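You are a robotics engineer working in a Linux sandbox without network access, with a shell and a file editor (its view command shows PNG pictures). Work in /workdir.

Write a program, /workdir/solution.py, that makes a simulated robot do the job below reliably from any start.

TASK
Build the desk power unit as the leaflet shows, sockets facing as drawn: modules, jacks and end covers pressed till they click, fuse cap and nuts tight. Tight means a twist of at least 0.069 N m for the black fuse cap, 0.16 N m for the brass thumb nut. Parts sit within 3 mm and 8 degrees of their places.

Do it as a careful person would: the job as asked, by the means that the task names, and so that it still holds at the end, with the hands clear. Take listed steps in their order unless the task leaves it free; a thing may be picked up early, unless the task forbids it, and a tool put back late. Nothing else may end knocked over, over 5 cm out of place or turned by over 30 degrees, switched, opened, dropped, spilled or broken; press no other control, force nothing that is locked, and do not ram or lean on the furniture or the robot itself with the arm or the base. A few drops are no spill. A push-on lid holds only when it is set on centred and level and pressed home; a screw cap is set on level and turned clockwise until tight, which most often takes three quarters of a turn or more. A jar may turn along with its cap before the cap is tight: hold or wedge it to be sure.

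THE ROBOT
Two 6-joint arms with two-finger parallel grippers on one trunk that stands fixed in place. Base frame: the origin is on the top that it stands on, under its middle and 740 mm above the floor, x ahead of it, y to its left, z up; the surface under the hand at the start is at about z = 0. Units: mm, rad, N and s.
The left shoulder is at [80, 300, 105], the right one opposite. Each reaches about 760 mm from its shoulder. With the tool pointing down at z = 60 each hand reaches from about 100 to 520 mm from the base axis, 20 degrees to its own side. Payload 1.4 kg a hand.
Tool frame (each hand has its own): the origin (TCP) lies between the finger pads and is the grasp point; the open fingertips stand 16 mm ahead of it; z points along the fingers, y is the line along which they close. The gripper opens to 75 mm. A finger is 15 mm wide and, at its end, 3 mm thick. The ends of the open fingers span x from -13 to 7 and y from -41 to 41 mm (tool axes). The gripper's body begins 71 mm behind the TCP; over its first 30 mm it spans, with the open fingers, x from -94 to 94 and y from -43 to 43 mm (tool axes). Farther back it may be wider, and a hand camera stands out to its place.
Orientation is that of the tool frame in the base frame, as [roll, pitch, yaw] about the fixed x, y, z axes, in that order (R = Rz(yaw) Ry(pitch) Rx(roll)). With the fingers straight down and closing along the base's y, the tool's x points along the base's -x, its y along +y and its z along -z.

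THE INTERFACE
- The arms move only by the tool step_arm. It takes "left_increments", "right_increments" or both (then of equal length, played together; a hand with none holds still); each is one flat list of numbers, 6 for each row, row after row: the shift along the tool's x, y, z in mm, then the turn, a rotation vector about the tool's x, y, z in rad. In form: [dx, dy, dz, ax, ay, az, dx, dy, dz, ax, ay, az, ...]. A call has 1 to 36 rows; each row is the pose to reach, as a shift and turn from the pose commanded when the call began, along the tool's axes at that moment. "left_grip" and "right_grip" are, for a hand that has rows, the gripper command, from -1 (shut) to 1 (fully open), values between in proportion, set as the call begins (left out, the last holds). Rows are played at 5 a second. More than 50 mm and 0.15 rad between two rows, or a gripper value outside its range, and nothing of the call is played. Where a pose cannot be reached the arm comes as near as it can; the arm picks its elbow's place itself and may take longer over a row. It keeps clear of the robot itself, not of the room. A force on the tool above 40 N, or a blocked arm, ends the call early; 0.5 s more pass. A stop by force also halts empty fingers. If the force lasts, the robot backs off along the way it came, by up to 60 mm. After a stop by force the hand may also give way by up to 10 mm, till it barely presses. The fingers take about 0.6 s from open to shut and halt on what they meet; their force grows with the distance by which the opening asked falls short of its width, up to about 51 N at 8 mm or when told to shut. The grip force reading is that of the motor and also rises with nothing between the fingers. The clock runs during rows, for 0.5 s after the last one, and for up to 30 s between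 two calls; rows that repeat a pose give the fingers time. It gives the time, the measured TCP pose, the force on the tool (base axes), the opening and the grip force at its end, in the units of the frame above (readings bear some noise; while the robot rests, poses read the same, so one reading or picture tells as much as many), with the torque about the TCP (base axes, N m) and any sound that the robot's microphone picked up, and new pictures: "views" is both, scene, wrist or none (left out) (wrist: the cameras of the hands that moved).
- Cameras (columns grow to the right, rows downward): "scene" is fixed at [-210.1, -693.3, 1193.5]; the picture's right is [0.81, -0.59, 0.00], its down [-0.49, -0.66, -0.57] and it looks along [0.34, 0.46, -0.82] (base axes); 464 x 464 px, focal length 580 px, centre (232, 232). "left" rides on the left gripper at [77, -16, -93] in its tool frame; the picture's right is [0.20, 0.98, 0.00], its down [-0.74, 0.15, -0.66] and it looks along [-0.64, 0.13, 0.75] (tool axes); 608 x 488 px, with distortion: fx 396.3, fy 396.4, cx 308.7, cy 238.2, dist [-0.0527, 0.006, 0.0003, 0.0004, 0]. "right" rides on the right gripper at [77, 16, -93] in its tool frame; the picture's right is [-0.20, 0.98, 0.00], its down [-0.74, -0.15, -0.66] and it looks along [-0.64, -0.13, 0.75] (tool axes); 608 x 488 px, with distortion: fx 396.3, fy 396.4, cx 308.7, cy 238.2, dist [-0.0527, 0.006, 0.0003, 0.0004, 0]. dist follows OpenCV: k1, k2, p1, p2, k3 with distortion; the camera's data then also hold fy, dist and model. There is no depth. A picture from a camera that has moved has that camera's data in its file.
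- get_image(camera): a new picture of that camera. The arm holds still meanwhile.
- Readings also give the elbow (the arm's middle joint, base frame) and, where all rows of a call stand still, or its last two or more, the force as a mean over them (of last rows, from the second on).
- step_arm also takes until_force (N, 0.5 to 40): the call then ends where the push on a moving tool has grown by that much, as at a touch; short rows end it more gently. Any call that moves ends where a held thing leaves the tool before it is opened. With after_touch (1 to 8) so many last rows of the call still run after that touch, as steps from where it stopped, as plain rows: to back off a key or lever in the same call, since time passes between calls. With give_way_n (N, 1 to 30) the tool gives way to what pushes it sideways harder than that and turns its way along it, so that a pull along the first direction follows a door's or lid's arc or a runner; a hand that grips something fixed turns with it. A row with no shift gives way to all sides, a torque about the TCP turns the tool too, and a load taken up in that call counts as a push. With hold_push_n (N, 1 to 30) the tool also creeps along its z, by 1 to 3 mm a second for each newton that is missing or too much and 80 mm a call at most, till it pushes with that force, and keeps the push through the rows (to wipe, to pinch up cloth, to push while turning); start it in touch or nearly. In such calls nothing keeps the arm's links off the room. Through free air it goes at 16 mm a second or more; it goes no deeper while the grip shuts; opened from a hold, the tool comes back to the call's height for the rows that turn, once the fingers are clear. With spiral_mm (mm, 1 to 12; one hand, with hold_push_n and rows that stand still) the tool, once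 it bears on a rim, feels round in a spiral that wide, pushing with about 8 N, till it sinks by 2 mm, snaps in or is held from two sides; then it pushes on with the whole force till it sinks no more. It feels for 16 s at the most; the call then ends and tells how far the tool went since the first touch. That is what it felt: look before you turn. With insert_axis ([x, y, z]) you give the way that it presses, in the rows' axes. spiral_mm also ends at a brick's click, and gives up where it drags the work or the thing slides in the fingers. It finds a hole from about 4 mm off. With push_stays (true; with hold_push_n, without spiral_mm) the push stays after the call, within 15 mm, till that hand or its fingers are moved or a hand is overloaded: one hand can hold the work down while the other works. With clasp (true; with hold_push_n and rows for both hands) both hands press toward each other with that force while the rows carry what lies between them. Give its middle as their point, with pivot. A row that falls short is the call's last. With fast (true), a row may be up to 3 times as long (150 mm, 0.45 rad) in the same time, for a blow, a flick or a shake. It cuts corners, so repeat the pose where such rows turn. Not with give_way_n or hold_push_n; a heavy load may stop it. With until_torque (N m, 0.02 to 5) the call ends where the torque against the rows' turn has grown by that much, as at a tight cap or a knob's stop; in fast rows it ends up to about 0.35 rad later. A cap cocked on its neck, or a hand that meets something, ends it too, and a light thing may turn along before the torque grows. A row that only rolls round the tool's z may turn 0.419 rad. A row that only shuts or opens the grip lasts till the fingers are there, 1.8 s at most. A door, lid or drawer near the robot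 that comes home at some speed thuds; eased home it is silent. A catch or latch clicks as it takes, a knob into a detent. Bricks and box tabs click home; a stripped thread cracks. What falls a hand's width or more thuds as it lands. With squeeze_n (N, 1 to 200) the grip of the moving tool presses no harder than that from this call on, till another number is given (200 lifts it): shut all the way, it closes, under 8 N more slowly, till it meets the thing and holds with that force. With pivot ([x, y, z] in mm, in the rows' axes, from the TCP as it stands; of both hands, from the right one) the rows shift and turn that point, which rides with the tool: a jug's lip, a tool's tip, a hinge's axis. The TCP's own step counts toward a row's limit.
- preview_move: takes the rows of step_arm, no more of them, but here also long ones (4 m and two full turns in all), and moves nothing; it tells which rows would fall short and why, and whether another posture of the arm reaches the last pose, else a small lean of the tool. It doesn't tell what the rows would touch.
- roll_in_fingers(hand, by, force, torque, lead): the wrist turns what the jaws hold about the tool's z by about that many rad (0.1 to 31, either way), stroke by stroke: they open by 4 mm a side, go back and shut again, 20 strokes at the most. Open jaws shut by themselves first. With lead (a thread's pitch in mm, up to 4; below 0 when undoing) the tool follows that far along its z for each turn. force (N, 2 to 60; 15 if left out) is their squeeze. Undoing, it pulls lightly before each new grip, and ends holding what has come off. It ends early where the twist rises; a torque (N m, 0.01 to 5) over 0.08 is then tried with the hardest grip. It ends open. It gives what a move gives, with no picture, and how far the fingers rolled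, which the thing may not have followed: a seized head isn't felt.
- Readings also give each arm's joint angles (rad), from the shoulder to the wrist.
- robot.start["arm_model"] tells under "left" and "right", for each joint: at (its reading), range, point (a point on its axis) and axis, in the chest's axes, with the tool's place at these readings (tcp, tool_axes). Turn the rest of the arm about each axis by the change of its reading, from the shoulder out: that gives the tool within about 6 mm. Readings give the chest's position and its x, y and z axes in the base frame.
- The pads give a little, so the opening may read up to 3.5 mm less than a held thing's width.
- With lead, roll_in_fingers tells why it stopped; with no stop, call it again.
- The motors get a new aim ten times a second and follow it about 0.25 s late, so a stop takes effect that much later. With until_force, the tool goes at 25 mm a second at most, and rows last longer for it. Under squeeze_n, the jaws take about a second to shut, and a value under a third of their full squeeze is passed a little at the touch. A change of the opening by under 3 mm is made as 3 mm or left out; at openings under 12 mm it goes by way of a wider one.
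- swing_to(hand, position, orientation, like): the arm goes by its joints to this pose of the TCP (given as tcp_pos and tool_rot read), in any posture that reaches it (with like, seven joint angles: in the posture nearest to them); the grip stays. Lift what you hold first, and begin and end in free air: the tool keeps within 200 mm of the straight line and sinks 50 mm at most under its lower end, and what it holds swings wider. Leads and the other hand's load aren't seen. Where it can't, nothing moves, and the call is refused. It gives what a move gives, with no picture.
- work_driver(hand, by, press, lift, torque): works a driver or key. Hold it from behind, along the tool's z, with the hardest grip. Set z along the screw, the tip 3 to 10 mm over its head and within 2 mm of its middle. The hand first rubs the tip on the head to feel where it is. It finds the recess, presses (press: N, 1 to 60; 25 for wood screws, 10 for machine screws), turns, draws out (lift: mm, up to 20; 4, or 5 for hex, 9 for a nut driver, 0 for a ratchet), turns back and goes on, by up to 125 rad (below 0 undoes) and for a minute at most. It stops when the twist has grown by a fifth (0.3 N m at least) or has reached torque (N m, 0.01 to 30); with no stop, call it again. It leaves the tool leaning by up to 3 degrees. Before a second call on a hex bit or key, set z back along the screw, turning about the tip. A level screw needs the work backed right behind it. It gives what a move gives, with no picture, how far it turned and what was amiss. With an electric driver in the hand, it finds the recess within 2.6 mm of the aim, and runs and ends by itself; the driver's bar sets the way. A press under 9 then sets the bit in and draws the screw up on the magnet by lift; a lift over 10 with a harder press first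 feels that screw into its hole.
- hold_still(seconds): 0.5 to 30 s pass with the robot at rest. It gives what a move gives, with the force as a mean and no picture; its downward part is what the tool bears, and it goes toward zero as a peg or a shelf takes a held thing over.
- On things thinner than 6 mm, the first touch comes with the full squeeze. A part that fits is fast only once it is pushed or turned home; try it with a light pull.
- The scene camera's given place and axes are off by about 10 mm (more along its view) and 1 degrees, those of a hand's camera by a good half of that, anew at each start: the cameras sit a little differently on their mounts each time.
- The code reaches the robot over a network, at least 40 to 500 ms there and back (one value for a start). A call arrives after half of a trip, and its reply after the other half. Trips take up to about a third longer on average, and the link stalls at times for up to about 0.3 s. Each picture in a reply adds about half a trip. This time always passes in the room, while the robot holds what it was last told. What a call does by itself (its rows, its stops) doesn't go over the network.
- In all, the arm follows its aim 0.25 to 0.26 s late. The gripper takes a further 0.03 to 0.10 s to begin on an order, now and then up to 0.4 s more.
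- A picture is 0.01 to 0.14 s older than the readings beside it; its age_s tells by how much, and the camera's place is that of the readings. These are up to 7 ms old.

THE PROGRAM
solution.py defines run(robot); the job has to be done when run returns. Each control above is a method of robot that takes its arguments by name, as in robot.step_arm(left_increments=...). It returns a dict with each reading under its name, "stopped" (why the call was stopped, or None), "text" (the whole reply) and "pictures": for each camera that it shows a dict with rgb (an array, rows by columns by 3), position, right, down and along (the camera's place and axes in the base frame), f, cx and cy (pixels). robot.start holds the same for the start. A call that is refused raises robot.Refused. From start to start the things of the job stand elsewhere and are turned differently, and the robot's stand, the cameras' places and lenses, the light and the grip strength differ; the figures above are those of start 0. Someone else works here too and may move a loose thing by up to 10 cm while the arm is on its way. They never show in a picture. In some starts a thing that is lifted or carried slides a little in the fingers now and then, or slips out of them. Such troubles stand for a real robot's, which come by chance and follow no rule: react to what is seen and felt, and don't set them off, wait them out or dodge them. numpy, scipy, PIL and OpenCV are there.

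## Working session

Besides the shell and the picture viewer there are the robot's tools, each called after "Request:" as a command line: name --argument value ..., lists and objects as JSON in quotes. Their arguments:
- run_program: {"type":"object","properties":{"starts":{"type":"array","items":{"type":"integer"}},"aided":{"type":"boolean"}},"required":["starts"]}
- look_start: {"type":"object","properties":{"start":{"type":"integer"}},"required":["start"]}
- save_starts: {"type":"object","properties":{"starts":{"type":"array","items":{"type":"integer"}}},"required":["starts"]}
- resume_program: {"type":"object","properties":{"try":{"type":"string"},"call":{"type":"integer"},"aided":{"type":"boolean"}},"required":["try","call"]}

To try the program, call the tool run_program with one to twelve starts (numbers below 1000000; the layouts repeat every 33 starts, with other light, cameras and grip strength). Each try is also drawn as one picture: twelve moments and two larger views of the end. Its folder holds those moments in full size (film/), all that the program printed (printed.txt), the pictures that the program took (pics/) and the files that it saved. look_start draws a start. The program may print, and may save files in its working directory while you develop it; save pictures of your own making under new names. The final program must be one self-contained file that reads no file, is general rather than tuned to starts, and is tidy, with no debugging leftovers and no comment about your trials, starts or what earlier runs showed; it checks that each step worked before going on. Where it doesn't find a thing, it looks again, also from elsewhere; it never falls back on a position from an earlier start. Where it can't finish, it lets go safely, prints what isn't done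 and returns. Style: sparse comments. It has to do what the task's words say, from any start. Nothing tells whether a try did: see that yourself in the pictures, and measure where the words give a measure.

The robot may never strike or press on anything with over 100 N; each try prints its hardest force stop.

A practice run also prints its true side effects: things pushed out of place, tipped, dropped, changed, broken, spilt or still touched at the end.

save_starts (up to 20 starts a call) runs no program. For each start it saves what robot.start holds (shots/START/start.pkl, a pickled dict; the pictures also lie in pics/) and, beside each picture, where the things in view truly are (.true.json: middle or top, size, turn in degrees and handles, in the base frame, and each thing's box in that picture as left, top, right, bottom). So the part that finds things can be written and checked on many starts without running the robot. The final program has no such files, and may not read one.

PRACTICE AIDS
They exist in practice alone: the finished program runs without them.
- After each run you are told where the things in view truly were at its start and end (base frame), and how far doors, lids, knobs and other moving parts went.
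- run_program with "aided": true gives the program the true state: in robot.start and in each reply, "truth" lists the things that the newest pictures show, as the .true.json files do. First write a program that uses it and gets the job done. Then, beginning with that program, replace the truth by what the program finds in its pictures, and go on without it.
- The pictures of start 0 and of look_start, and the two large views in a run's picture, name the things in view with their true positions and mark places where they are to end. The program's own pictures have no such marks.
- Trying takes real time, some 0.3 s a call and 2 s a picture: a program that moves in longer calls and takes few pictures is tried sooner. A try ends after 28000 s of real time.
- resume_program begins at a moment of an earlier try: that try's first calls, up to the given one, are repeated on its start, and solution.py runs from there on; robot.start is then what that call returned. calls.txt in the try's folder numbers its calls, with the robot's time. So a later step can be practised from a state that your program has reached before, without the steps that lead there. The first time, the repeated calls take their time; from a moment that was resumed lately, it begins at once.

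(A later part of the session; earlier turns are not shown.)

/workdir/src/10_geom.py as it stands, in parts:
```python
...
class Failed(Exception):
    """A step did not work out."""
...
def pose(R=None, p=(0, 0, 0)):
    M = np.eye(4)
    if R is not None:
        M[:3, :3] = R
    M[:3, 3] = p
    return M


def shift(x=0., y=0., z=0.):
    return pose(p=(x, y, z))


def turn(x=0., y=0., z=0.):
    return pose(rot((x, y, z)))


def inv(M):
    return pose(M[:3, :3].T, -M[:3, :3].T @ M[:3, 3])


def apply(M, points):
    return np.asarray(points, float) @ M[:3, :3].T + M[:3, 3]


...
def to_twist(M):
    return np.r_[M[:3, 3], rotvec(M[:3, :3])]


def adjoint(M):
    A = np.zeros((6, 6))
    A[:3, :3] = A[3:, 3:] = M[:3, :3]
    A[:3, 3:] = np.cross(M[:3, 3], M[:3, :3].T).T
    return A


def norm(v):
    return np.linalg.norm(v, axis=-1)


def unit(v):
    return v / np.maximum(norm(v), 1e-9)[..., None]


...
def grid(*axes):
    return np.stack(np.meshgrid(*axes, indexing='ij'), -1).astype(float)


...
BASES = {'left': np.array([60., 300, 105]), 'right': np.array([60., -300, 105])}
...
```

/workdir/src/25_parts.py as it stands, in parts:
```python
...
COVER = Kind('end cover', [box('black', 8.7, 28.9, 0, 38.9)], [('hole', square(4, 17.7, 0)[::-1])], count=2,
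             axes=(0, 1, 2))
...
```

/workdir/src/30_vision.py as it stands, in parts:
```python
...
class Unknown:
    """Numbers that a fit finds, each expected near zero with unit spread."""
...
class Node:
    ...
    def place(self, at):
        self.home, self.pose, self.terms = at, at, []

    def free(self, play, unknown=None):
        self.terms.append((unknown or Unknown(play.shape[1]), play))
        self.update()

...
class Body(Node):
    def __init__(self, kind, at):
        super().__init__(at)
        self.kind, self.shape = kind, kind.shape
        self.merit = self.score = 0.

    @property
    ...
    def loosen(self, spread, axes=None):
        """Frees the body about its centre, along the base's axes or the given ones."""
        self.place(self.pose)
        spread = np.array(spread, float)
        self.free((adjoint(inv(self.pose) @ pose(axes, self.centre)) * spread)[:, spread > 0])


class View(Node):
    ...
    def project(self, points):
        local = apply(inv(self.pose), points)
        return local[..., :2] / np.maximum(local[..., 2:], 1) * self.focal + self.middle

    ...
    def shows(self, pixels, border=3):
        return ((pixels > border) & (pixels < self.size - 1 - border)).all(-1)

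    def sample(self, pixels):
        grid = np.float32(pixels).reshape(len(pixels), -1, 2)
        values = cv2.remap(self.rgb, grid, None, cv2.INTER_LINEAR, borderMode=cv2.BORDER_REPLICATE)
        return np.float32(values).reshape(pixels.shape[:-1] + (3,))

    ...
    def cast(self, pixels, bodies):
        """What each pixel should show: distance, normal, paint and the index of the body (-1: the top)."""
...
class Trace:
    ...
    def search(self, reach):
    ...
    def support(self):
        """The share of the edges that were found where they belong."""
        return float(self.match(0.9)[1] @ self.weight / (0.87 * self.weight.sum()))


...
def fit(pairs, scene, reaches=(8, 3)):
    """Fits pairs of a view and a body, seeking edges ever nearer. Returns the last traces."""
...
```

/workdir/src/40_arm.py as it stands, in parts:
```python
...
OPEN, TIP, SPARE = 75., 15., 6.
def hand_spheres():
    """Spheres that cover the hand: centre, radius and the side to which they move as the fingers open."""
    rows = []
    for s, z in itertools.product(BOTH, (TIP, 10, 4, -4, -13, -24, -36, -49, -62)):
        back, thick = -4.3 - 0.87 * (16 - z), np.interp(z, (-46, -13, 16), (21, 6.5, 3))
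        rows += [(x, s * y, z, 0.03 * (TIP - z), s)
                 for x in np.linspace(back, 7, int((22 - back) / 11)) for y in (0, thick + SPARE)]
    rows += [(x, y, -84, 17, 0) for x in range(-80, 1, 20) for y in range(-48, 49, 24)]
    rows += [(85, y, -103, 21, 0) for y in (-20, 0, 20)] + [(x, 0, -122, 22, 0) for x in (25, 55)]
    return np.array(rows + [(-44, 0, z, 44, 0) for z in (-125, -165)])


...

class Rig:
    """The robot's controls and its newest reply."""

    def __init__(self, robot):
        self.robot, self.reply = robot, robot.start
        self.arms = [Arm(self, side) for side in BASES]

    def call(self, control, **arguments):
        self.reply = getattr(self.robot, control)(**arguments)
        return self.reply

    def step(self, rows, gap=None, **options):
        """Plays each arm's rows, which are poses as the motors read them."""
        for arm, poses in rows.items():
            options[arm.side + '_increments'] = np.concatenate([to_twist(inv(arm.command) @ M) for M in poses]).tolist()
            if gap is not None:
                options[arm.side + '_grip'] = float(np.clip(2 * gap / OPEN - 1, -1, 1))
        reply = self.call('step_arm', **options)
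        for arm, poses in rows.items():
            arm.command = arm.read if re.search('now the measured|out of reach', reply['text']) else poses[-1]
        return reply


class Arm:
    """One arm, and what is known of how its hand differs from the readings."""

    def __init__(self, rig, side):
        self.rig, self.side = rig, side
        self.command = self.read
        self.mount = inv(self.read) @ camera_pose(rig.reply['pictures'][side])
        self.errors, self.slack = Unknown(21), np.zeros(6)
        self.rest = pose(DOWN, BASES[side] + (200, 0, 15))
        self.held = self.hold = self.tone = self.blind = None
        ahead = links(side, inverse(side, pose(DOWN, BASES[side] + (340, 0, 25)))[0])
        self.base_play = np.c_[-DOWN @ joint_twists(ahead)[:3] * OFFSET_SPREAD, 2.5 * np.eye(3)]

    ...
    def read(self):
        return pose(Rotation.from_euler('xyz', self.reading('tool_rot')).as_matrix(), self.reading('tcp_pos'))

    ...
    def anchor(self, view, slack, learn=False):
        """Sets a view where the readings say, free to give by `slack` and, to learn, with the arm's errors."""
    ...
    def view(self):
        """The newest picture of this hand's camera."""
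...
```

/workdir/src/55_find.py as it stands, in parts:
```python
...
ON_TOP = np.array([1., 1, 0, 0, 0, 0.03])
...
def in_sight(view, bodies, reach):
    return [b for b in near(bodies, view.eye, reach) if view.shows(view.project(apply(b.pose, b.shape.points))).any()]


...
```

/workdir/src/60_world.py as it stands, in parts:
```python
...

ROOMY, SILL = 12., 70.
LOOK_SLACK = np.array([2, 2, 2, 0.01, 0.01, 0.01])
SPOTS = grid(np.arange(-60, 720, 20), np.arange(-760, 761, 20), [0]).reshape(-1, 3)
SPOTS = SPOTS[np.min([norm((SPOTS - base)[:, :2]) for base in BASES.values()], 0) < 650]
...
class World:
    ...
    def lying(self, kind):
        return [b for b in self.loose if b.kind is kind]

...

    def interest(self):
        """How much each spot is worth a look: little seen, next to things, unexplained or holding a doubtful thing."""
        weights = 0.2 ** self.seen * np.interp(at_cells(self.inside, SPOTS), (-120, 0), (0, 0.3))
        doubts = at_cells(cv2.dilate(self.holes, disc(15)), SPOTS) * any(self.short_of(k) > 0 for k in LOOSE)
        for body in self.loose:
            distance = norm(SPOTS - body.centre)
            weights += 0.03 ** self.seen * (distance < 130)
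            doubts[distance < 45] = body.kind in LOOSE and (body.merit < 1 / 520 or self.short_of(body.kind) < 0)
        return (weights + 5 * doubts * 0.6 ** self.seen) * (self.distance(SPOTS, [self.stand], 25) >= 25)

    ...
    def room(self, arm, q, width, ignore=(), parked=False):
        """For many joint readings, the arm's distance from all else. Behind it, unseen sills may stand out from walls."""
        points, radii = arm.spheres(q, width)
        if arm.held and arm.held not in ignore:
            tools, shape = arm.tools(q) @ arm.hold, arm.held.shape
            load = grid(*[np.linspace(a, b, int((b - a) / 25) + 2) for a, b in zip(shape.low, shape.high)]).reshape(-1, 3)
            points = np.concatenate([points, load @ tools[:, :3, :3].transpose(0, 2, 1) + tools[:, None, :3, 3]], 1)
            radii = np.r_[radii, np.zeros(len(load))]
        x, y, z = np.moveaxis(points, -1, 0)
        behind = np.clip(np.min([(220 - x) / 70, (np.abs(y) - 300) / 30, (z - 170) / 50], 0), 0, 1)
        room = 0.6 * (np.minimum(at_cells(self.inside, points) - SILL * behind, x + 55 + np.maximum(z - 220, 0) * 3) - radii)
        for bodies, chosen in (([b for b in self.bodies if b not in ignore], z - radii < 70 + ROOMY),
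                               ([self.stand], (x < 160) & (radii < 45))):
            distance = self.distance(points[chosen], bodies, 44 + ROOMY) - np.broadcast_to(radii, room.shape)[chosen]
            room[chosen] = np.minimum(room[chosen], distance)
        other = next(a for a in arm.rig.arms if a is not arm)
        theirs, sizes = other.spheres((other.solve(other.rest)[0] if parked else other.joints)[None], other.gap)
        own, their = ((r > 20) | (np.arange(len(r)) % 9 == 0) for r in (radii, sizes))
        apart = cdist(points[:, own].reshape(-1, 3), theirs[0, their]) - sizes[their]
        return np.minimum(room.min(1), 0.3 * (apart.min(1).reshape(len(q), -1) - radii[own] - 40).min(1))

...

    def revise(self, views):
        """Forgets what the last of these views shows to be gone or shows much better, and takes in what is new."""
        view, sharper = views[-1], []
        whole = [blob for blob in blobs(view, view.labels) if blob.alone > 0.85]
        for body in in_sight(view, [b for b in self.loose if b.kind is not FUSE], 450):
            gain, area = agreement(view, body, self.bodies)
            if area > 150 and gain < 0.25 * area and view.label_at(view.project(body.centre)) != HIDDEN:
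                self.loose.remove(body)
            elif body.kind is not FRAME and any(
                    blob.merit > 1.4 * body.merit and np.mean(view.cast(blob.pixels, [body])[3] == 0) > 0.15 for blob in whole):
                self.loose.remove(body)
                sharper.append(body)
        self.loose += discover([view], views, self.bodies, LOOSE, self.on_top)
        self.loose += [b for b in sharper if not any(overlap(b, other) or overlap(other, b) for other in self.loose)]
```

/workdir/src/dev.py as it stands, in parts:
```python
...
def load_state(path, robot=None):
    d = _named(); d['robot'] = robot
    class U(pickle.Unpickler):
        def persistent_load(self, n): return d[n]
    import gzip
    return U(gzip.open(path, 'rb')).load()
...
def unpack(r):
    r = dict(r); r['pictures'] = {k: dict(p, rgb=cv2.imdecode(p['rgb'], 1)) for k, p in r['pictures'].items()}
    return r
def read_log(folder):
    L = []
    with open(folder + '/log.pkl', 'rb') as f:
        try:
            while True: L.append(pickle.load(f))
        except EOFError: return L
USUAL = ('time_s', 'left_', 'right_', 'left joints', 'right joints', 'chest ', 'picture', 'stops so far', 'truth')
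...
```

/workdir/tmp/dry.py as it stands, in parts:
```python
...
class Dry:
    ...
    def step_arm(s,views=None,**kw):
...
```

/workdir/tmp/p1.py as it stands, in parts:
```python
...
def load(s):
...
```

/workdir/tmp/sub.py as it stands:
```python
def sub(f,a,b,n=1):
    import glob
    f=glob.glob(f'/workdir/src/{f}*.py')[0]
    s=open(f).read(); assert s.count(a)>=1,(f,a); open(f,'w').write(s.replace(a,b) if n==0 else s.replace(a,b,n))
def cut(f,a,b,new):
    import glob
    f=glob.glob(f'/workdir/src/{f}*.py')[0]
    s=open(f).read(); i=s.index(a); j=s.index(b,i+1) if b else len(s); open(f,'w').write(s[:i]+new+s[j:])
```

```bash
cd /workdir && cat src/35_colour.py src/55_find.py; cat src/x4.py; cat tmp/resume.txt
```

```text
# ---------------------------------------------------------------- colours

HIDDEN, BARE, SHADE, DARK, DULL, LIGHT = range(6)
HUES = dict(red=15, orange=39, yellow=80, green=180, blue=250, purple=320)
CHROMA = np.array([[-0.5, 1, -0.5], [1, 0, -1]], np.float32)


def misfits():
    """How badly each paint goes with each label of a pixel."""
    names = ['hidden', 'top', 'shade', 'dark', 'dull', 'light', *HUES]
    cost = np.array([[float(name not in (paint, 'hidden')) for name in names] for paint in PAINTS])
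    for paints, row in (('finger black', (0, 0.35, 0.7)), ('hole', (0, 0.6, 0.9)), ('white', (0.8, 0.25, 0)),
                        ('grey', (0.3, 0, 0.3)), ('metal', (0.2, 0, 0)), ('slate', (0, 0, 0.5))):
        cost[[PAINTS.index(paint) for paint in paints.split()], DARK:LIGHT + 1] = row
    for paints, row in ('orange wood', (0, 0.4)), ('yellow brass', (0.4, 0)):
        cost[[PAINTS.index(paint) for paint in paints.split()], LIGHT + 2:LIGHT + 4] = row
    cost[[PAINTS.index(paint) for paint in 'top black hole slate grey metal'.split()], SHADE] = 0
    return cost


MISFIT = misfits()


def chroma(rgb):
    return cv2.transform(cv2.log(cv2.GaussianBlur(np.float32(rgb), (0, 0), 0.9) + 8), CHROMA)


def spread_from(values, mask, width):
    """A smooth field through the values under the mask."""
    small = cv2.resize(np.float32(np.dstack([values * mask, mask])), None, fx=1 / 8, fy=1 / 8,
                       interpolation=cv2.INTER_AREA)
    small = cv2.GaussianBlur(small, (0, 0), width / 8) + 0.01 * small.mean((0, 1))
    return cv2.resize(small[..., 0] / (small[..., 1] + 1e-9), mask.shape[::-1])


def top_tone(views):
    """The top's own greenness and warmth in one camera."""
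    samples = np.vstack([chroma(view.rgb)[:300:6, ::6].reshape(-1, 2) for view in views])
    tone = np.array([np.quantile(samples[:, 0], 0.85), np.median(samples[:, 1])])
    for _ in range(5):
        tone = np.median(samples[np.abs(samples[:, 0] - tone[0]) < 0.03], 0)
    return np.float32(tone)


def label(view, tone):
    """Sorts the pixels of a view by colour. Shadows keep the top's tone, and glare changes it only gradually."""
    green, warm = cv2.split(chroma(view.rgb) - tone)
    hidden = view.cover([(shape, view.pose @ at) for shape, at in view.hand], 4)
    hidden[:2] = hidden[-2:] = hidden[:, :2] = hidden[:, -2:] = True
    plain = (np.abs(warm) < 0.2) & (green < 0.12) & ~hidden
    bare = plain & (green > -0.04)
    value = np.float32(view.rgb[..., 1])
    level = spread_from(value, bare, 30)
    for _ in range(2):
        bare = plain & (green > np.minimum(spread_from(green, bare, 20), 0) * (value > 0.8 * level) - 0.04)
    rgb = np.float32(view.rgb) * np.exp(np.linalg.pinv(CHROMA) @ np.float32((0.09, -0.08) - tone))
    hue, saturation, peak = cv2.split(cv2.cvtColor(rgb, cv2.COLOR_RGB2HSV))
    labels = np.where(saturation * peak > 0.25 * peak + 5, LIGHT + 1 + np.digitize(hue, list(HUES.values())) % len(HUES),
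                      DARK + (value > 0.55 * level) * 1 + (value > 1.1 * level))
    labels = np.where(cv2.medianBlur(np.uint8(bare), 3), BARE + (value < 0.75 * level) + (value < 0.47 * level), labels)
    labels[hidden] = HIDDEN
    view.labels = np.uint8(labels)


class Blob:
    """A patch of one view that is not the bare top."""
    AROUND = spins(16)[:, :2, 0]

    def __init__(self, view, pixels, rim):
        self.view, self.middle = view, pixels.mean(0)
        self.alone = np.isin(rim, (BARE, SHADE)).mean()
        self.shares = np.bincount(view.label_at(pixels), minlength=MISFIT.shape[1]) / len(pixels)
        self.extent = (pixels @ self.AROUND.T).max(0)
        self.pixels = pixels[::len(pixels) // 60 + 1]
        ray = view.rays(self.middle)
        self.steep, self.range = -ray[2], norm(view.on_level(self.middle, 12) - view.eye)
        self.size = np.sqrt(len(pixels) * (ray @ view.pose[:3, 2]) ** 3) * self.range / view.focal[0]
        self.height = np.clip(self.size / 3.2, 7, 20)
        self.merit = self.alone ** 3 * np.sqrt(max(self.steep, 0)) / self.range

    @property
    def spot(self):
        return self.view.on_level(self.middle, self.height)

    def guesses(self, kind):
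        """Poses in which a thing of this kind has about the blob's outline, each with its misfit in mm."""
        if self.shares @ MISFIT[np.unique(kind.shape.paints)].min(0) > 0.55:
            return []
        found, yaws = [], spins(48)
        for number, rest in enumerate(kind.rests):
            twins = len(kind.twins) if abs(rest[2, 2]) > 0.9 else 1
            spot = self.view.on_level(self.middle, apply(rest, kind.shape.centre)[2])
            poses = shift(*spot[:2]) @ yaws[:len(yaws) // twins] @ rest
            points = kind.shape.points @ poses[:, :3, :3].transpose(0, 2, 1) + poses[:, None, :3, 3]
            miss = self.extent - (self.view.project(points) @ self.AROUND.T).max(1)
            slope = self.AROUND @ (self.view.project(spot + np.eye(3)[:2]) - self.view.project(spot)).T
            step = miss @ np.linalg.pinv(slope).T
            misfit = np.sqrt(((miss - step @ slope.T) ** 2).mean(1)) * self.range / self.view.focal[0]
            for k in np.flatnonzero((misfit <= np.roll(misfit, 1)) & (misfit <= np.roll(misfit, -1))):
                found.append((misfit[k], Body(kind, shift(*step[k]) @ poses[k])))
        return found


def blobs(view, labels, by_colour=False):
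    masks = [labels > SHADE]
    if by_colour:
        masks += [labels == DARK, (labels > SHADE) & (labels <= LIGHT)] + [labels == LIGHT + 1 + k for k in range(len(HUES))]
    found = []
    for mask in masks:
        _, numbers, boxes, _ = cv2.connectedComponentsWithStats(cv2.morphologyEx(np.uint8(mask), cv2.MORPH_OPEN, disc(1)))
        for number, (x, y, w, h, area) in enumerate(boxes[1:], 1):
            if area > 60:
                x0, y0 = max(x - 5, 0), max(y - 5, 0)
                window = np.s_[y0:y + h + 5, x0:x + w + 5]
                own = np.uint8(numbers[window] == number)
                rim = labels[window][cv2.dilate(own, disc(5)) > cv2.dilate(own, disc(3))]
                blob = Blob(view, np.argwhere(own)[:, ::-1] + (x0, y0), np.r_[rim, HIDDEN])
                if 10 < blob.size < 100 and blob.steep > 0.4 and blob.range < 750 and blob.alone > 0.25 and all(
                        np.abs(blob.extent - other.extent).max() > 2.5 for other in found):
                    found.append(blob)
    return found


# ---------------------------------------------------------------- finding things

CELL, CORNER, CELLS = 2., np.array([-260., -900.]), (560, 900)
ON_TOP = np.array([1., 1, 0, 0, 0, 0.03])


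def cells(points):
    return (points[..., :2] - CORNER) / CELL


def fill(image, points, value):
    cv2.fillConvexPoly(image, cv2.convexHull(np.int32(points[:, 1::-1] * 16 + 0.5)), value, shift=4)


def overhead(view, labels, z):
    """The labels of a view laid onto the map at a height."""
    K = np.array([[view.focal[0], 0, view.middle[0]], [0, view.focal[1], view.middle[1]], [0, 0, 1]])
    H = K @ inv(view.pose)[:3] @ np.array([[0, CELL, CORNER[0]], [CELL, 0, CORNER[1]], [0, 0, z], [0, 0, 1]])
    steep = view.rays(grid(*[np.arange(4, n, 8) for n in view.size]))[..., 2].T < -0.45
    labels = labels * cv2.resize(np.uint8(steep), labels.shape[::-1])
    return cv2.warpPerspective(labels, H, CELLS[::-1], flags=cv2.INTER_NEAREST | cv2.WARP_INVERSE_MAP)


def unexplained(view, bodies, margin=2):
    return view.labels * ~(view.cover([(b.shape, b.pose) for b in bodies], margin) & (view.labels > SHADE))


def find_long(kind, views, bodies):
    """Slides and turns the footprint of the housing or the frame over what the views show."""
    maps = np.array([overhead(view, unexplained(view, bodies), 8) for view in views])
    field = np.float32(((maps > SHADE).sum(0) - np.isin(maps, (BARE, SHADE)).sum(0)) / ((maps > HIDDEN).sum(0) + 0.3))
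    field = cv2.resize(field, None, fx=0.5, fy=0.5, interpolation=cv2.INTER_AREA)
    found = []
    for yaw in np.arange(-180, 0, 1.5) * DEG:
        inside = np.zeros((131, 131), np.uint8)
        for solid in kind.shape.solids:
            fill(inside, apply(turn(z=yaw), solid) / (2 * CELL) + 65, 1)
        ring = cv2.dilate(inside, disc(3)) - cv2.dilate(inside, disc(1))
        _, score, _, at = cv2.minMaxLoc(cv2.filter2D(field, -1, np.float32(inside / inside.sum() - ring / ring.sum())))
        found.append((score, shift(*CORNER + (np.array(at[::-1]) * 2 + 0.5) * CELL) @ turn(z=yaw)))
    score, at = max(found, key=lambda pair: pair[0])
    return Body(kind, at) if score > 0.7 else None


def agreement(view, body, scene):
    """By how many pixels the colours go better with the body than without it, and how many it shows."""
    outline = view.project(apply(body.pose, body.shape.points))
    low, high = np.clip(outline.min(0), 0, view.size), np.clip(outline.max(0), 0, view.size)
    step = max(np.sqrt(np.prod(high - low) / 900), 1)
    pixels = grid(np.arange(low[0], high[0], step), np.arange(low[1], high[1], step)).reshape(-1, 2)
    _, _, paint, owner = view.cast(pixels, [body] + [b for b in scene if b is not body])
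    labels = view.label_at(pixels)
    own = (owner == 0) & (MISFIT[0, labels] + MISFIT[paint, labels] > 0)
    return np.array([(MISFIT[0, labels] - MISFIT[paint, labels])[own].sum(), own.sum()]) * step ** 2


def near(bodies, spot, reach):
    return [b for b in bodies if norm(b.centre - spot) < b.shape.radius + reach]


def compare(guesses, views, scene, reaches=(6, 3)):
    """Fits rival guesses at one thing. Returns those that hold, the best first, each after its score."""
    rows = []
    for body in guesses:
        body.loosen(4 * ON_TOP)
        traces = fit([(view, body) for view in views], scene, reaches)
        rows.append([sum(t.support() * t.weight.sum() for t in traces), sum(t.weight.sum() for t in traces),
                     *sum(agreement(view, body, scene) for view in views)])
    found, sought, gain, area = np.array(rows).T + 1e-6
    scores = (found - 0.55 * sought) / sought.max() + gain / area.max()
    shiny = np.array([body.kind is FUSE for body in guesses])
    good = (found > (0.55 + 0.1 * shiny) * sought) & (shiny | (gain > 0.5 * area) & (area > 40))
    return [(scores[i], guesses[i]) for i in np.argsort(-scores) if good[i]]


def likely(blob, kinds):
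    guesses = sorted((guess for kind in kinds for guess in blob.guesses(kind)), key=lambda pair: pair[0])
    return [body for misfit, body in guesses[:20] if misfit < min(1.5 * guesses[0][0] + 0.8, 6)]


def discover(fresh, views, bodies, kinds, allowed, most=3):
    """New bodies for the blobs that the known ones leave unexplained in the fresh views, each judged in `most` views."""
    new, tried = [], []
    for by_colour, alone in (False, 0.85), (True, 0.6), (True, 0.25):
        found = [b for view in fresh for b in blobs(view, unexplained(view, bodies + new), by_colour)]
        for blob in sorted((b for b in found if b.alone > alone and allowed(b.spot)), key=lambda b: -b.merit):
            spot, scene = blob.spot, near(bodies + new, blob.spot, 120)
            if np.mean(blob.view.cast(blob.pixels, scene)[3] >= 0) > 0.3 or sum(norm(t - spot) < 25 for t in tried) > 2:
                continue
            labels = {v: v.label_at(v.project(spot)) for v in views if v is not blob.view and norm(v.eye - spot) < 700}
            others = sorted((v for v in labels if labels[v] > SHADE), key=lambda v: norm(v.eye - spot))
            guesses = likely(blob, kinds) if list(labels.values()).count(BARE) <= len(others) + 1 else []
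            if guesses:
                tried.append(spot)
                for score, body in compare(guesses, [blob.view] + others[:most - 1], scene):
                    if not any(overlap(body, other) for other in scene):
                        body.merit, body.score = blob.merit, score
                        new.append(body)
                        break
    return new


def overlap(body, other):
    inner = body.shape.centre + np.array([0, 0.4, 0.75])[:, None, None] * (body.shape.points - body.shape.centre)
    depth = apply(inv(other.pose) @ body.pose, inner.reshape(-1, 3)) @ other.shape.normals.T - other.shape.offsets
    return bool((np.maximum.reduceat(depth, other.shape.starts, 1) < 0).any())


def in_sight(view, bodies, reach):
    return [b for b in near(bodies, view.eye, reach) if view.shows(view.project(apply(b.pose, b.shape.points))).any()]


def calibrate(views, bodies, reaches):
    """Fits the arms' errors and all bodies to all views at once."""
    for view in views:
        view.arm.slack = np.zeros(6)
        view.arm.anchor(view, SLACK, learn=True)
    for body in bodies:
        body.loosen(8 * ON_TOP)
    traces = fit([(view, body) for view in views for body in in_sight(view, bodies, 560)], bodies, reaches)
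    for node in views + bodies:
        node.place(node.pose)
    return traces




def run(robot):
    with Log():
        b = Builder(Tap(robot))
        views = b.survey()
        print('views', len(views), [(k.name, b.world.short_of(k)) for k in LOOSE + [FRAME, HOUSING] if b.world.short_of(k)])
        del views
        checkpoint(b)
        for i in (1, 2, 7, 9):
            step = STEPS[i]
            arm, body = b.set_in(step)
            b.height(arm, body, step)
            b.press(arm, body, step)
            checkpoint(b, step.kind.name)
/workdir/runs/01[23]_start*/ck_2[25][12].pkl
```

```bash
cd /workdir && tar czf bak/src_ctx4.tgz src tmp/*.py && ls runs | tr '\n' ' ' && ls runs/013_start5 | head -80 | tr '\n' ' ' && df -h /workdir | tail -1 && python - <<'E'
import pickle,collections
T=pickle.load(open('tmp/truth.pkl','rb'))
c=collections.defaultdict(collections.Counter)
for s,L in T.items():
    for t in L: c[t['name']][round((t['tilt'] or 0)/10)*10]+=1
for k,v in c.items(): print(k,dict(v))
E
cat tmp/q2.py; ls tmp/*.py | tr '\n' ' '
```

```text
002_start1 004_start0 005_start0 006_start11 007_start0 007_start11 007_start17 008_start0 008_start1 008_start11 008_start13 008_start16 008_start20 008_start24 008_start28 008_start6 008_start7 008_start8 008_start9 009_start0 009_start1 009_start11 009_start14 009_start16 009_start18 009_start19 009_start2 009_start3 009_start4 009_start5 009_start7 010_start0 010_start11 010_start5 011_start11 012_start11 013_start5 014_start11 015_start5 calls.txt ck_154.pkl ck_162.pkl ck_170.pkl ck_179.pkl ck_186.pkl ck_193.pkl ck_200.pkl ck_207.pkl ck_214.pkl ck_221.pkl ck_89.pkl ck_99.pkl film film.png log.pkl pics printed.txt solution.py trace.txt v082.jpg v086.jpg v087.jpg v088.jpg v089.jpg v090.jpg v091.jpg v092.jpg v093.jpg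 v094.jpg v095.jpg v096.jpg v097.jpg v099.jpg v100.jpg v103.jpg v104.jpg v109.jpg v115.jpg v118.jpg v119.jpg v127.jpg v133.jpg v134.jpg v146.jpg v151.jpg v152.jpg v153.jpg v154.jpg v155.jpg v156.jpg v158.jpg v162.jpg v163.jpg v167.jpg v168.jpg v169.jpg v170.jpg v171.jpg v172.jpg v173.jpg v174.jpg v179.jpg v186.jpg v193.jpg v200.jpg v207.jpg v214.jpg v221.jpg /dev/vda        252G  3.2G   78G   4% /
cartridge fuse {0: 27}
fascia frame {0: 33}
black switch module {80: 28, 0: 5}
white socket module {0: 95}
red socket module {0: 31}
grey charger module {80: 22, 0: 7}
black data module {0: 33}
blue number module {80: 31}
blue data jack {90: 32}
green data jack {90: 33}
orange data jack {90: 31}
purple data jack {90: 30}
black fuse cap {0: 31}
brass thumb nut {0: 21}
yellow fuse module {0: 23, 90: 7}
black end cover {90: 6, 0: 2}
exec(open('tmp/lib.py').read())
def jobs(H):
    J=[]
    for i,k in enumerate(MODULES):J.append((k,H@shift((WALLS[i]+WALLS[i+1])/2,0,FLOOR),10,20))
    D=J[7][1];F=J[1][1]
    J+=[(k,D@shift(x,0,22),8,20) for k,x in zip(JACKS,PORTS.values())]
    J+=[(FUSE,F@shift(z=22),14,22),(CAP,F@shift(z=TOP),3,8),(FRAME,H@shift(z=RIM),1,25)]
    J+=[(NUT,H@shift(s*STUD_X,0,RIM+16.7),4,8) for s in BOTH]+[(COVER,H@shift(s*TONGUE_X,0,PLATE),10,20) for s in BOTH]
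    return J
for f in sys.argv[1:]:
    m=load_state(glob.glob(f'runs/{f}/ck_*')[0]);w=m.world;w.chart([]);out=[];t=time.time()
    for b in w.lying(BLOCK):w.loose.append(Body(FUSE,b.pose@shift(z=5)))
    for k,g,lead,lean in jobs(w.built[0].pose):
        if w.lying(k):
            b=w.lying(k)[0];tw_=k.twins[::2] if k.round else k.twins
            try:
                r=Route(w,m.rig.arms,b,g@shift(z=lead)@tw_,lean*DEG);a,gr,wd=r.first_grasp([])
                out.append(f'{k.name[:6]}:{len(r.chain)}/{r.cost:.1f}'+(f'(f{r.final.min():.1f})' if r.final.min()>.5 else ''))
            except Failed as e:out.append(f'{k.name} FAIL {b.centre.round()} here={r.at(b.pose,w).min():.1f}/{r.at(b.pose).min():.1f} final={r.final.min():.1f}')
            w.loose.remove(b)
        w.built.append(Body(k,g))
    print(f,w.built[0].pose[:2,3].round(),round(time.time()-t),' '.join(out),flush=True)
tmp/a.py tmp/c1.py tmp/crop.py tmp/dims.py tmp/dry.py tmp/dry2.py tmp/e1.py tmp/e2.py tmp/fing.py tmp/g.py tmp/lib.py tmp/ls.py tmp/maps.py tmp/mos.py tmp/p1.py tmp/p2.py tmp/p3.py tmp/p4.py tmp/p5.py tmp/q1.py tmp/q2.py tmp/sub.py tmp/sv.py tmp/tr.py tmp/v.py tmp/w0.py tmp/w1.py tmp/w2.py 
```

```bash
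cd /workdir && cat tmp/sv.py | head -30; cat > tmp/sl.py <<'E'
import os; os.environ['QUIET']='1'
exec(open('tmp/lib.py').read())
def ratios(view, body, scene):
    out=[]
    for z, sign in (0, 1), (body.shape.high[2], -1):
        points = apply(body.pose, grid((-6.3, -1.5, 1.5, 6.3), np.linspace(-14, 14, 9), [z]))
        pixels = view.project(points)
        seen = np.abs(view.cast(pixels.reshape(-1, 2), scene)[0].reshape(4, -1) - norm(points - view.eye)) < 0.5
        seen = (seen & view.shows(pixels)).all(0)
        if seen.sum()>2:
            v=view.sample(pixels)[:,seen].mean((1,2))
            al=unit(pixels[0,-1]-pixels[0,0]); d=pixels[3,4]-pixels[0,4]
            out.append((sign,round(abs(al[0]*d[1]-al[1]*d[0]),1),int(seen.sum()),v.round(),round(float(v[1:3].mean()/min(v[0],v[3])),2),pixels.mean((0,1))))
    return out
ims=[]
for run in sorted(glob.glob('runs/009*'))+sorted(glob.glob('runs/010*')):
    ck=sorted(glob.glob(run+'/ck_*'),key=lambda f:int(f.split('_')[-1][:-4]))
    if not ck: continue
    b=load_state(ck[0]); last=int(ck[0].split('_')[-1][:-4]); w=b.world
    rows={c:[] for c in w.lying(COVER)}
    for n,name,kw,r in read_log(run):
        if n<3 or n>last or not r['pictures']: continue
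        b.rig.reply=unpack(r)
        for a in b.rig.arms:
            if a.side in r['pictures']:
                a.slack=np.zeros(6); v=a.view()
                if not in_sight(v,w.lying(COVER),450): continue
                a.anchor(v,LOOK_SLACK); fit([(v,x) for x in in_sight(v,w.bodies,500)],w.bodies,(6,3))
                for c in rows:
                    for o in ratios(v,c,w.bodies):
                        if o[1]>6:
                            rows[c].append(f'{o[0]:+d}/{o[1]:.0f}px/{o[4]}')
    print(run[5:])
    for c,r in rows.items(): print('  ',round(c.pose[2,2]),' '.join(r))
E
python tmp/sl.py
```

```text
exec(open('tmp/lib.py').read())
r=pickle.load(open('shots/1/start.pkl','rb'));mount=inv(pose_of(r,'left'))@cam_of(r['pictures']['left'])
P=[]
for s in range(0):
    r=pickle.load(open(f'shots/{s}/start.pkl','rb'))
    if norm(np.array(r['left_tcp_pos'])-[398,298,131])>10 or norm(np.array(r['right_tcp_pos'])-[398,-298,131])>10: print(s,r['left_tcp_pos'],r['left_tool_rot'],r['right_tcp_pos'],r['right_tool_rot'])
rng=np.random.default_rng(0)
q=rng.uniform([-1.5,-.7,1.1,1.1,-1.35,-1.95],[1.1,.5,2.2,1.46,1.35,1.95],(300000,6));T=forward('left',q)
HP=np.array([[x,y*s,z] for s in(1,-1) for x,y,z in[(7,41,16),(-13,41,16),(-94,60,-71),(20,65,-71),(103,30,-104),(86,30,-85),(-80,35,-200),(-10,35,-200)]])
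W=np.einsum('nij,kj->nki',T[:,:3,:3],HP)+T[:,None,:3,3]
C=T@mount
ok=(W[...,2].min(1)>130)&(W[...,1].max(1)<430)&(W[...,1].min(1)>50)&(W[...,0].max(1)<470)&(np.hypot(W[...,0]-60,W[...,1]-300).min(1)>110)&(np.hypot(W[...,0].clip(13)-13,W[...,1]).min(1)>110)&(C[:,2,3]>280)&(np.sin(q[:,0])*np.sin(q[:,1])<.3)
q,T,C=q[ok][:25000],T[ok][:25000],C[ok][:25000];print(len(q),C[:,2,3].max())
v=View(r['pictures']['left'],shift(z=500)@pose(DOWN)@mount);v.hand=[(FINGERS[s].shape,inv(mount)@shift(y=s*37.5)) for s in BOTH]+[(PALM,inv(mount))]
px=np.stack(np.meshgrid(np.arange(2,608,4),np.arange(2,488,4)),-1);free=cv2.erode(np.uint8(v.cast(px.reshape(-1,2),[])[3].reshape(px.shape[:2])<0),np.ones((11,11)),borderValue=0)
G=np.stack(np.meshgrid(np.arange(-60,701,30),np.arange(-90,741,30),[0]),-1).reshape(-1,3).astype(float)
G=G[(np.hypot(G[:,0]-60,G[:,1]-300)>75)&(np.hypot(G[:,0]-60,G[:,1]-300)<700)&(np.hypot(G[:,0],G[:,1])>60)]
D=(G[None]-C[:,None,:3,3]).astype(np.float32);L=np.einsum('nki,nij->nkj',D,np.float32(C[:,:3,:3]));d=norm(D)
u=L[...,:2]/np.maximum(L[...,2:],1)*396+[308,238];i=np.clip(u/4,0,[151,121]).astype(int)
vis=free[i[...,1],i[...,0]]>0
D/=d[...,None]
e=np.c_[np.cos(q[:,0]),np.sin(q[:,0]),0*q[:,0]];sh=BASES['left']+20*e;el=sh+264*(e*np.sin(q[:,1:2])+UP*np.cos(q[:,1:2]));f=q[:,1:2]+q[:,2:3]-BEND;wr=el+252*(e*np.sin(f)+UP*np.cos(f))
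for p in [sh-[0,0,70]]+[a+(b-a)*t for a,b in((sh,el),(el,wr)) for t in np.linspace(0,1,6)]:
    w=np.float32(p-C[:,:3,3]);al=np.einsum('nki,ni->nk',D,w);vis&=~((al>0)&((w*w).sum(1)[:,None]-al**2<62**2))
Q=vis*np.clip(-D[...,2]*1.3,0,1)**2*np.clip(430/d,0,1)**1.5
wt=np.where(G[:,0]<30,np.where(G[:,1]<250,1,.3),np.where(G[:,0]<150,1.6,1))*np.where(G[:,1]<0,.4,1)*np.where((G[:,0]>560)&(G[:,1]<120),.3,1)*np.where(np.hypot(G[:,0]-60,G[:,1]-300)>610,.4,1)
def gain(S):
    if not S: return (1-np.exp(-Q*.9))@wt
    tot=Q[S].sum(0);same=np.max([np.clip((np.einsum('nki,ki->nk',D,D[s])-.95)/.05,0,1)*Q[s] for s in S],0)
    return (1-np.exp(-.9*(tot+Q*(1-.7*same))))@wtTraceback (most recent call last):
  File "/workdir/tmp/sl.py", line 30, in <module>
    for o in ratios(v,c,w.bodies):
             ~~~~~~^^^^^^^^^^^^^^
  File "/workdir/tmp/sl.py", line 8, in ratios
    seen = np.abs(view.cast(pixels.reshape(-1, 2), scene)[0].reshape(4, -1) - norm(points - view.eye)) < 0.5
                  ~~~~~~~~~~~~~~~~~~~~~~~~~~~~~~~~~~~~~~~~~~~~~~~~~~~~~~~~~~^~~~~~~~~~~~~~~~~~~~~~~~~
ValueError: operands could not be broadcast together with shapes (4,9) (4,9,1) 
```

```bash
cd /workdir && sed -i 's/np.linspace(-14, 14, 9), \[z\]))/np.linspace(-14, 14, 9), [z])[:, :, 0])/' tmp/sl.py && python tmp/sl.py 2>&1 | tail -50
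```

```text
009_start0
   0 -1/9px/1.09
   0 
009_start1
   1 -1/25px/1.02 -1/18px/1.01 -1/17px/1.01
   0 +1/7px/0.39
009_start11
   1 -1/17px/1.0 -1/15px/1.02
   0 -1/7px/1.0 -1/13px/1.34 -1/7px/1.0
009_start14
009_start16
   1 -1/12px/1.02 -1/10px/0.98 -1/19px/1.0 -1/26px/1.0
   0 
009_start18
   0 
   0 +1/8px/0.32 +1/10px/0.24 +1/9px/0.37
009_start19
   1 -1/19px/1.0 -1/14px/1.0 -1/17px/1.01
   1 -1/13px/1.01 -1/11px/1.01 -1/24px/1.0 -1/31px/1.0
009_start2
   1 -1/16px/1.0 -1/19px/1.0 -1/21px/1.01
   0 -1/9px/1.14 -1/8px/1.11
009_start3
   1 -1/13px/1.0 -1/12px/1.0 -1/18px/1.01
   1 -1/15px/1.02 -1/17px/0.99 -1/21px/1.0 -1/16px/1.01
009_start4
   0 -1/6px/1.09
   0 -1/8px/1.17 -1/10px/1.29
009_start5
   0 -1/8px/1.1 -1/8px/1.11
   0 
009_start7
   0 
   1 -1/9px/0.99 -1/14px/1.01 -1/14px/0.99 -1/14px/1.0 -1/18px/1.01
Traceback (most recent call last):
  File "/workdir/tmp/sl.py", line 19, in <module>
    b=load_state(ck[0]); last=int(ck[0].split('_')[-1][:-4]); w=b.world
  File "/workdir/src/dev.py", line 28, in load_state
    return U(gzip.open(path, 'rb')).load()
           ~~~~~~~~~~~~~~~~~~~~~~~~~~~~~^^
  File "/workdir/src/dev.py", line 26, in persistent_load
    def persistent_load(self, n): return d[n]
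                                         ~^^^
KeyError: 'cc'
```

```bash
cd /workdir && cat > tmp/odd.py <<'E'
import os; os.environ['QUIET']='1'
exec(open('tmp/lib.py').read())
import collections
C=collections.Counter()
for run in sorted(sum((glob.glob('runs/'+a) for a in sys.argv[1:]),[])):
    try: L=read_log(run)
    except Exception as e: continue
    for n,name,kw,r in L:
        odd = [re.sub(r'-?\d+(\.\d+)?','#',l) for l in r['text'].split('\n') if not l.startswith(USUAL) and l.strip()]
        if odd or r['stopped']: C[(re.sub(r'-?\d+(\.\d+)?','#',str(r['stopped'])),' | '.join(odd)[:420])]+=1
for k,v in C.most_common(): print(v,k)
print([k for k in r])
E
python tmp/odd.py '01*'; cat runs/015_start5/printed.txt | tail -5 | cut -c1-1500
```

```text
8 ('None', 'heard: snap')
7 ('stopped in row # (left hand): the torque grew by the amount asked; the commanded pose is now the measured one', 'stopped in row # (left hand): the torque grew by the amount asked; the commanded pose is now the measured one')
3 ('stopped in row # (left hand): the held thing left the tool; the commanded pose is now the measured one', 'stopped in row # (left hand): the held thing left the tool; the commanded pose is now the measured one')
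2 ('stopped in row # (left hand): the force on the tool passed its limit at # N (the readings are from after the stop); the commanded pose is now the measured one', 'stopped in row # (left hand): the force on the tool passed its limit at # N (the readings are from after the stop); the commanded pose is now the measured one')
1 ('stopped in row # (left hand): the arm was blocked (forearm on something outside); the commanded pose is now the measured one', 'the left forearm leant on something, up to # N | hardest press of base, trunk or arm so far: # N | stopped in row # (left hand): the arm was blocked (forearm on something outside); the commanded pose is now the measured one')
1 ('stopped in row # (right hand): the force on the tool passed its limit at # N (the readings are from after the stop); the commanded pose is now the measured one', 'stopped in row # (right hand): the force on the tool passed its limit at # N (the readings are from after the stop); the commanded pose is now the measured one')
['stopped', 'text', 'time_s', 'left_tcp_pos', 'left_tool_rot', 'left_wrist_force', 'left_mean force', 'left_moment', 'left_finger_gap', 'left_gripper_force', 'left_joint angles', 'left_elbow', 'right_tcp_pos', 'right_tool_rot', 'right_wrist_force', 'right_mean force', 'right_moment', 'right_finger_gap', 'right_gripper_force', 'right_joint angles', 'right_elbow', "left joints allow a turn about the tool's z of", 'chest position', 'chest axes', 'stops so far', 'pictures']
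```

```bash
cd /workdir && cat > tmp/ed.py <<'E'
exec(open('tmp/sub.py').read())
sub('40',"back, thick = -4.3 - 0.87 * (16 - z), np.interp(z, (-46, -13, 16), (21, 6.5, 3))",
 "back, thick = np.interp(z, (-49, TIP), (-94, -11)), np.interp(z, (-46, -13, 16), (21, 6.5, 3))")
sub('40',"    rows += [(x, y, -84, 17, 0) for x in range(-80, 1, 20) for y in range(-48, 49, 24)]\n",
"    rows += [(x, y, -84, 17, 0) for x in range(-80, 1, 20) for y in range(-48, 49, 24)]\n    rows += [(-88, y, -56, 8, 0) for y in range(-54, 55, 18)]\n")
cut('40','class Rig:','class Arm:','''class Rig:
    """The robot's arms, its newest reply and the number of clicks that it has heard."""

    def __init__(self, robot):
        self.robot, self.reply, self.clicks = robot, robot.start, 0
        self.arms = [Arm(self, side) for side in BASES]

    def step(self, rows, gap=None, **options):
        """Plays each arm's rows, which are poses as the motors read them. Returns why it stopped early, if it did."""
        for arm, poses in rows.items():
            options[arm.side + '_increments'] = np.concatenate([to_twist(inv(arm.command) @ M) for M in poses]).tolist()
            if gap is not None:
                options[arm.side + '_grip'] = float(np.clip(2 * gap / OPEN - 1, -1, 1))
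        try:
            self.reply = self.robot.step_arm(**options)
        except self.robot.Refused as refusal:
            raise Failed(f'a move was refused: {refusal}') from None
        self.clicks += bool(re.search('heard:.*(snap|click)', self.reply['text']))
        for arm, poses in rows.items():
            arm.command = arm.read if re.search('now the measured|out of reach', self.reply['text']) else poses[-1]
        return self.reply['stopped']


''')
sub('40',"        self.held = self.hold = self.tone = self.blind = None\n","        self.held = self.hold = self.tone = self.blind = None\n        self.bumps = []\n")

sub('30',"        self.merit = self.score = 0.\n","        self.merit = self.score = self.certainty = 0.\n")

sub('55','def likely(blob, kinds):','''def orient_cover(view, body, scene):
    """Turns an end cover end for end if its dark slot shows on the other face than believed."""
    for z, sign in (0, 1), (body.shape.high[2], -1):
        points = apply(body.pose, grid((-6.3, -1.5, 1.5, 6.3), np.linspace(-14, 14, 9), [z])[:, :, 0])
        pixels = view.project(points)
        distance = view.cast(pixels.reshape(-1, 2), [body] + scene)[0].reshape(4, -1)
        shown = ((np.abs(distance - norm(points - view.eye)) < 0.5) & view.shows(pixels)).all(0)
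        width = abs(np.linalg.det([unit(pixels[0, -1] - pixels[0, 0]), pixels[3, 4] - pixels[0, 4]]))
        if shown.sum() > 2 and width > 6:
            levels = view.sample(pixels)[:, shown].mean((1, 2))
            body.certainty += sign * width ** 2 * np.sign(0.7 * levels[[0, 3]].min() - levels[1:3].mean())
    if body.certainty < 0:
        body.place(body.pose @ shift(z=body.shape.high[2]) @ turn(y=np.pi))
    body.certainty = min(abs(body.certainty), 400)


def likely(blob, kinds):''')
sub('55','''def in_sight(view''','''def support(traces):
    return sum(t.support() * t.weight.sum() for t in traces) / (sum(t.weight.sum() for t in traces) + 1e-6)


def in_sight(view''')

sub('60',"ROOMY, SILL = 12., 70.","ROOMY, SILL = 12., 85.")
sub('60',"LOOK_SLACK = np.array([2, 2, 2, 0.01, 0.01, 0.01])","LOOK_SLACK, UNIT_SLACK = np.array([2, 2, 2, 0.01, 0.01, 0.01]), np.array([1., 1, 0, 0, 0, 0.005])")
sub('60','''    def interest(self):''','''    def doubt(self, spot):
        """Marks the surroundings of a spot as the first place to search."""
        self.seen = np.minimum(self.seen, np.interp(norm((SPOTS - spot)[:, :2]), (0, 150, 151), (-2.5, -1.5, 99)))

    def interest(self):''')
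cut('60',"        apart = cdist(points[:, own]","    def revise(self",'''        gaps = cdist(points[:, own].reshape(-1, 3), theirs[0, their]) - sizes[their]
        bumps = [0.5 + norm((q - bump) * (30, 30, 25, 15, 15, 8)) for bump in arm.bumps]
        return np.min([room.min(1), 0.3 * (gaps.min(1).reshape(len(q), -1) - radii[own] - 40).min(1), *bumps], 0)

    def move_unit(self, at):
        carry = at @ inv(self.built[0].home)
        for body in self.built:
            body.place(carry @ body.home)

    def locate(self, view, reaches=(12, 6, 3)):
        """Corrects a view, and with it the hand's pose, by the known things in it. Returns how well the unit fits."""
        bodies, drift = in_sight(view, self.bodies, 330), Unknown(6)
        view.arm.anchor(view, LOOK_SLACK)
        for body in self.built:
            body.free(adjoint(inv(body.pose) @ self.built[0].pose) * UNIT_SLACK, drift)
        for body in bodies:
            if body in self.loose:
                body.loosen(ON_TOP)
        traces = fit([(view, body) for body in bodies], self.bodies, reaches)
        view.arm.slack = view.arm.slack + LOOK_SLACK * view.terms[0][0].value
        if self.built:
            self.move_unit(self.built[0].pose)
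        for node in bodies + [view]:
            node.place(node.pose)
        return support([t for t in traces if t.body in self.built])

''')
E
python tmp/ed.py && grep -n "rig.call\|\.step(" src/[0-9]*.py
```

```text
src/65_moves.py:16:            reply = self.rig.step({arm: rows[first:first + 36]}, gap, **options)
src/65_moves.py:106:            rig.step({arm: [arm.read] * 4 for arm in rig.arms}, gap, views='wrist')
```

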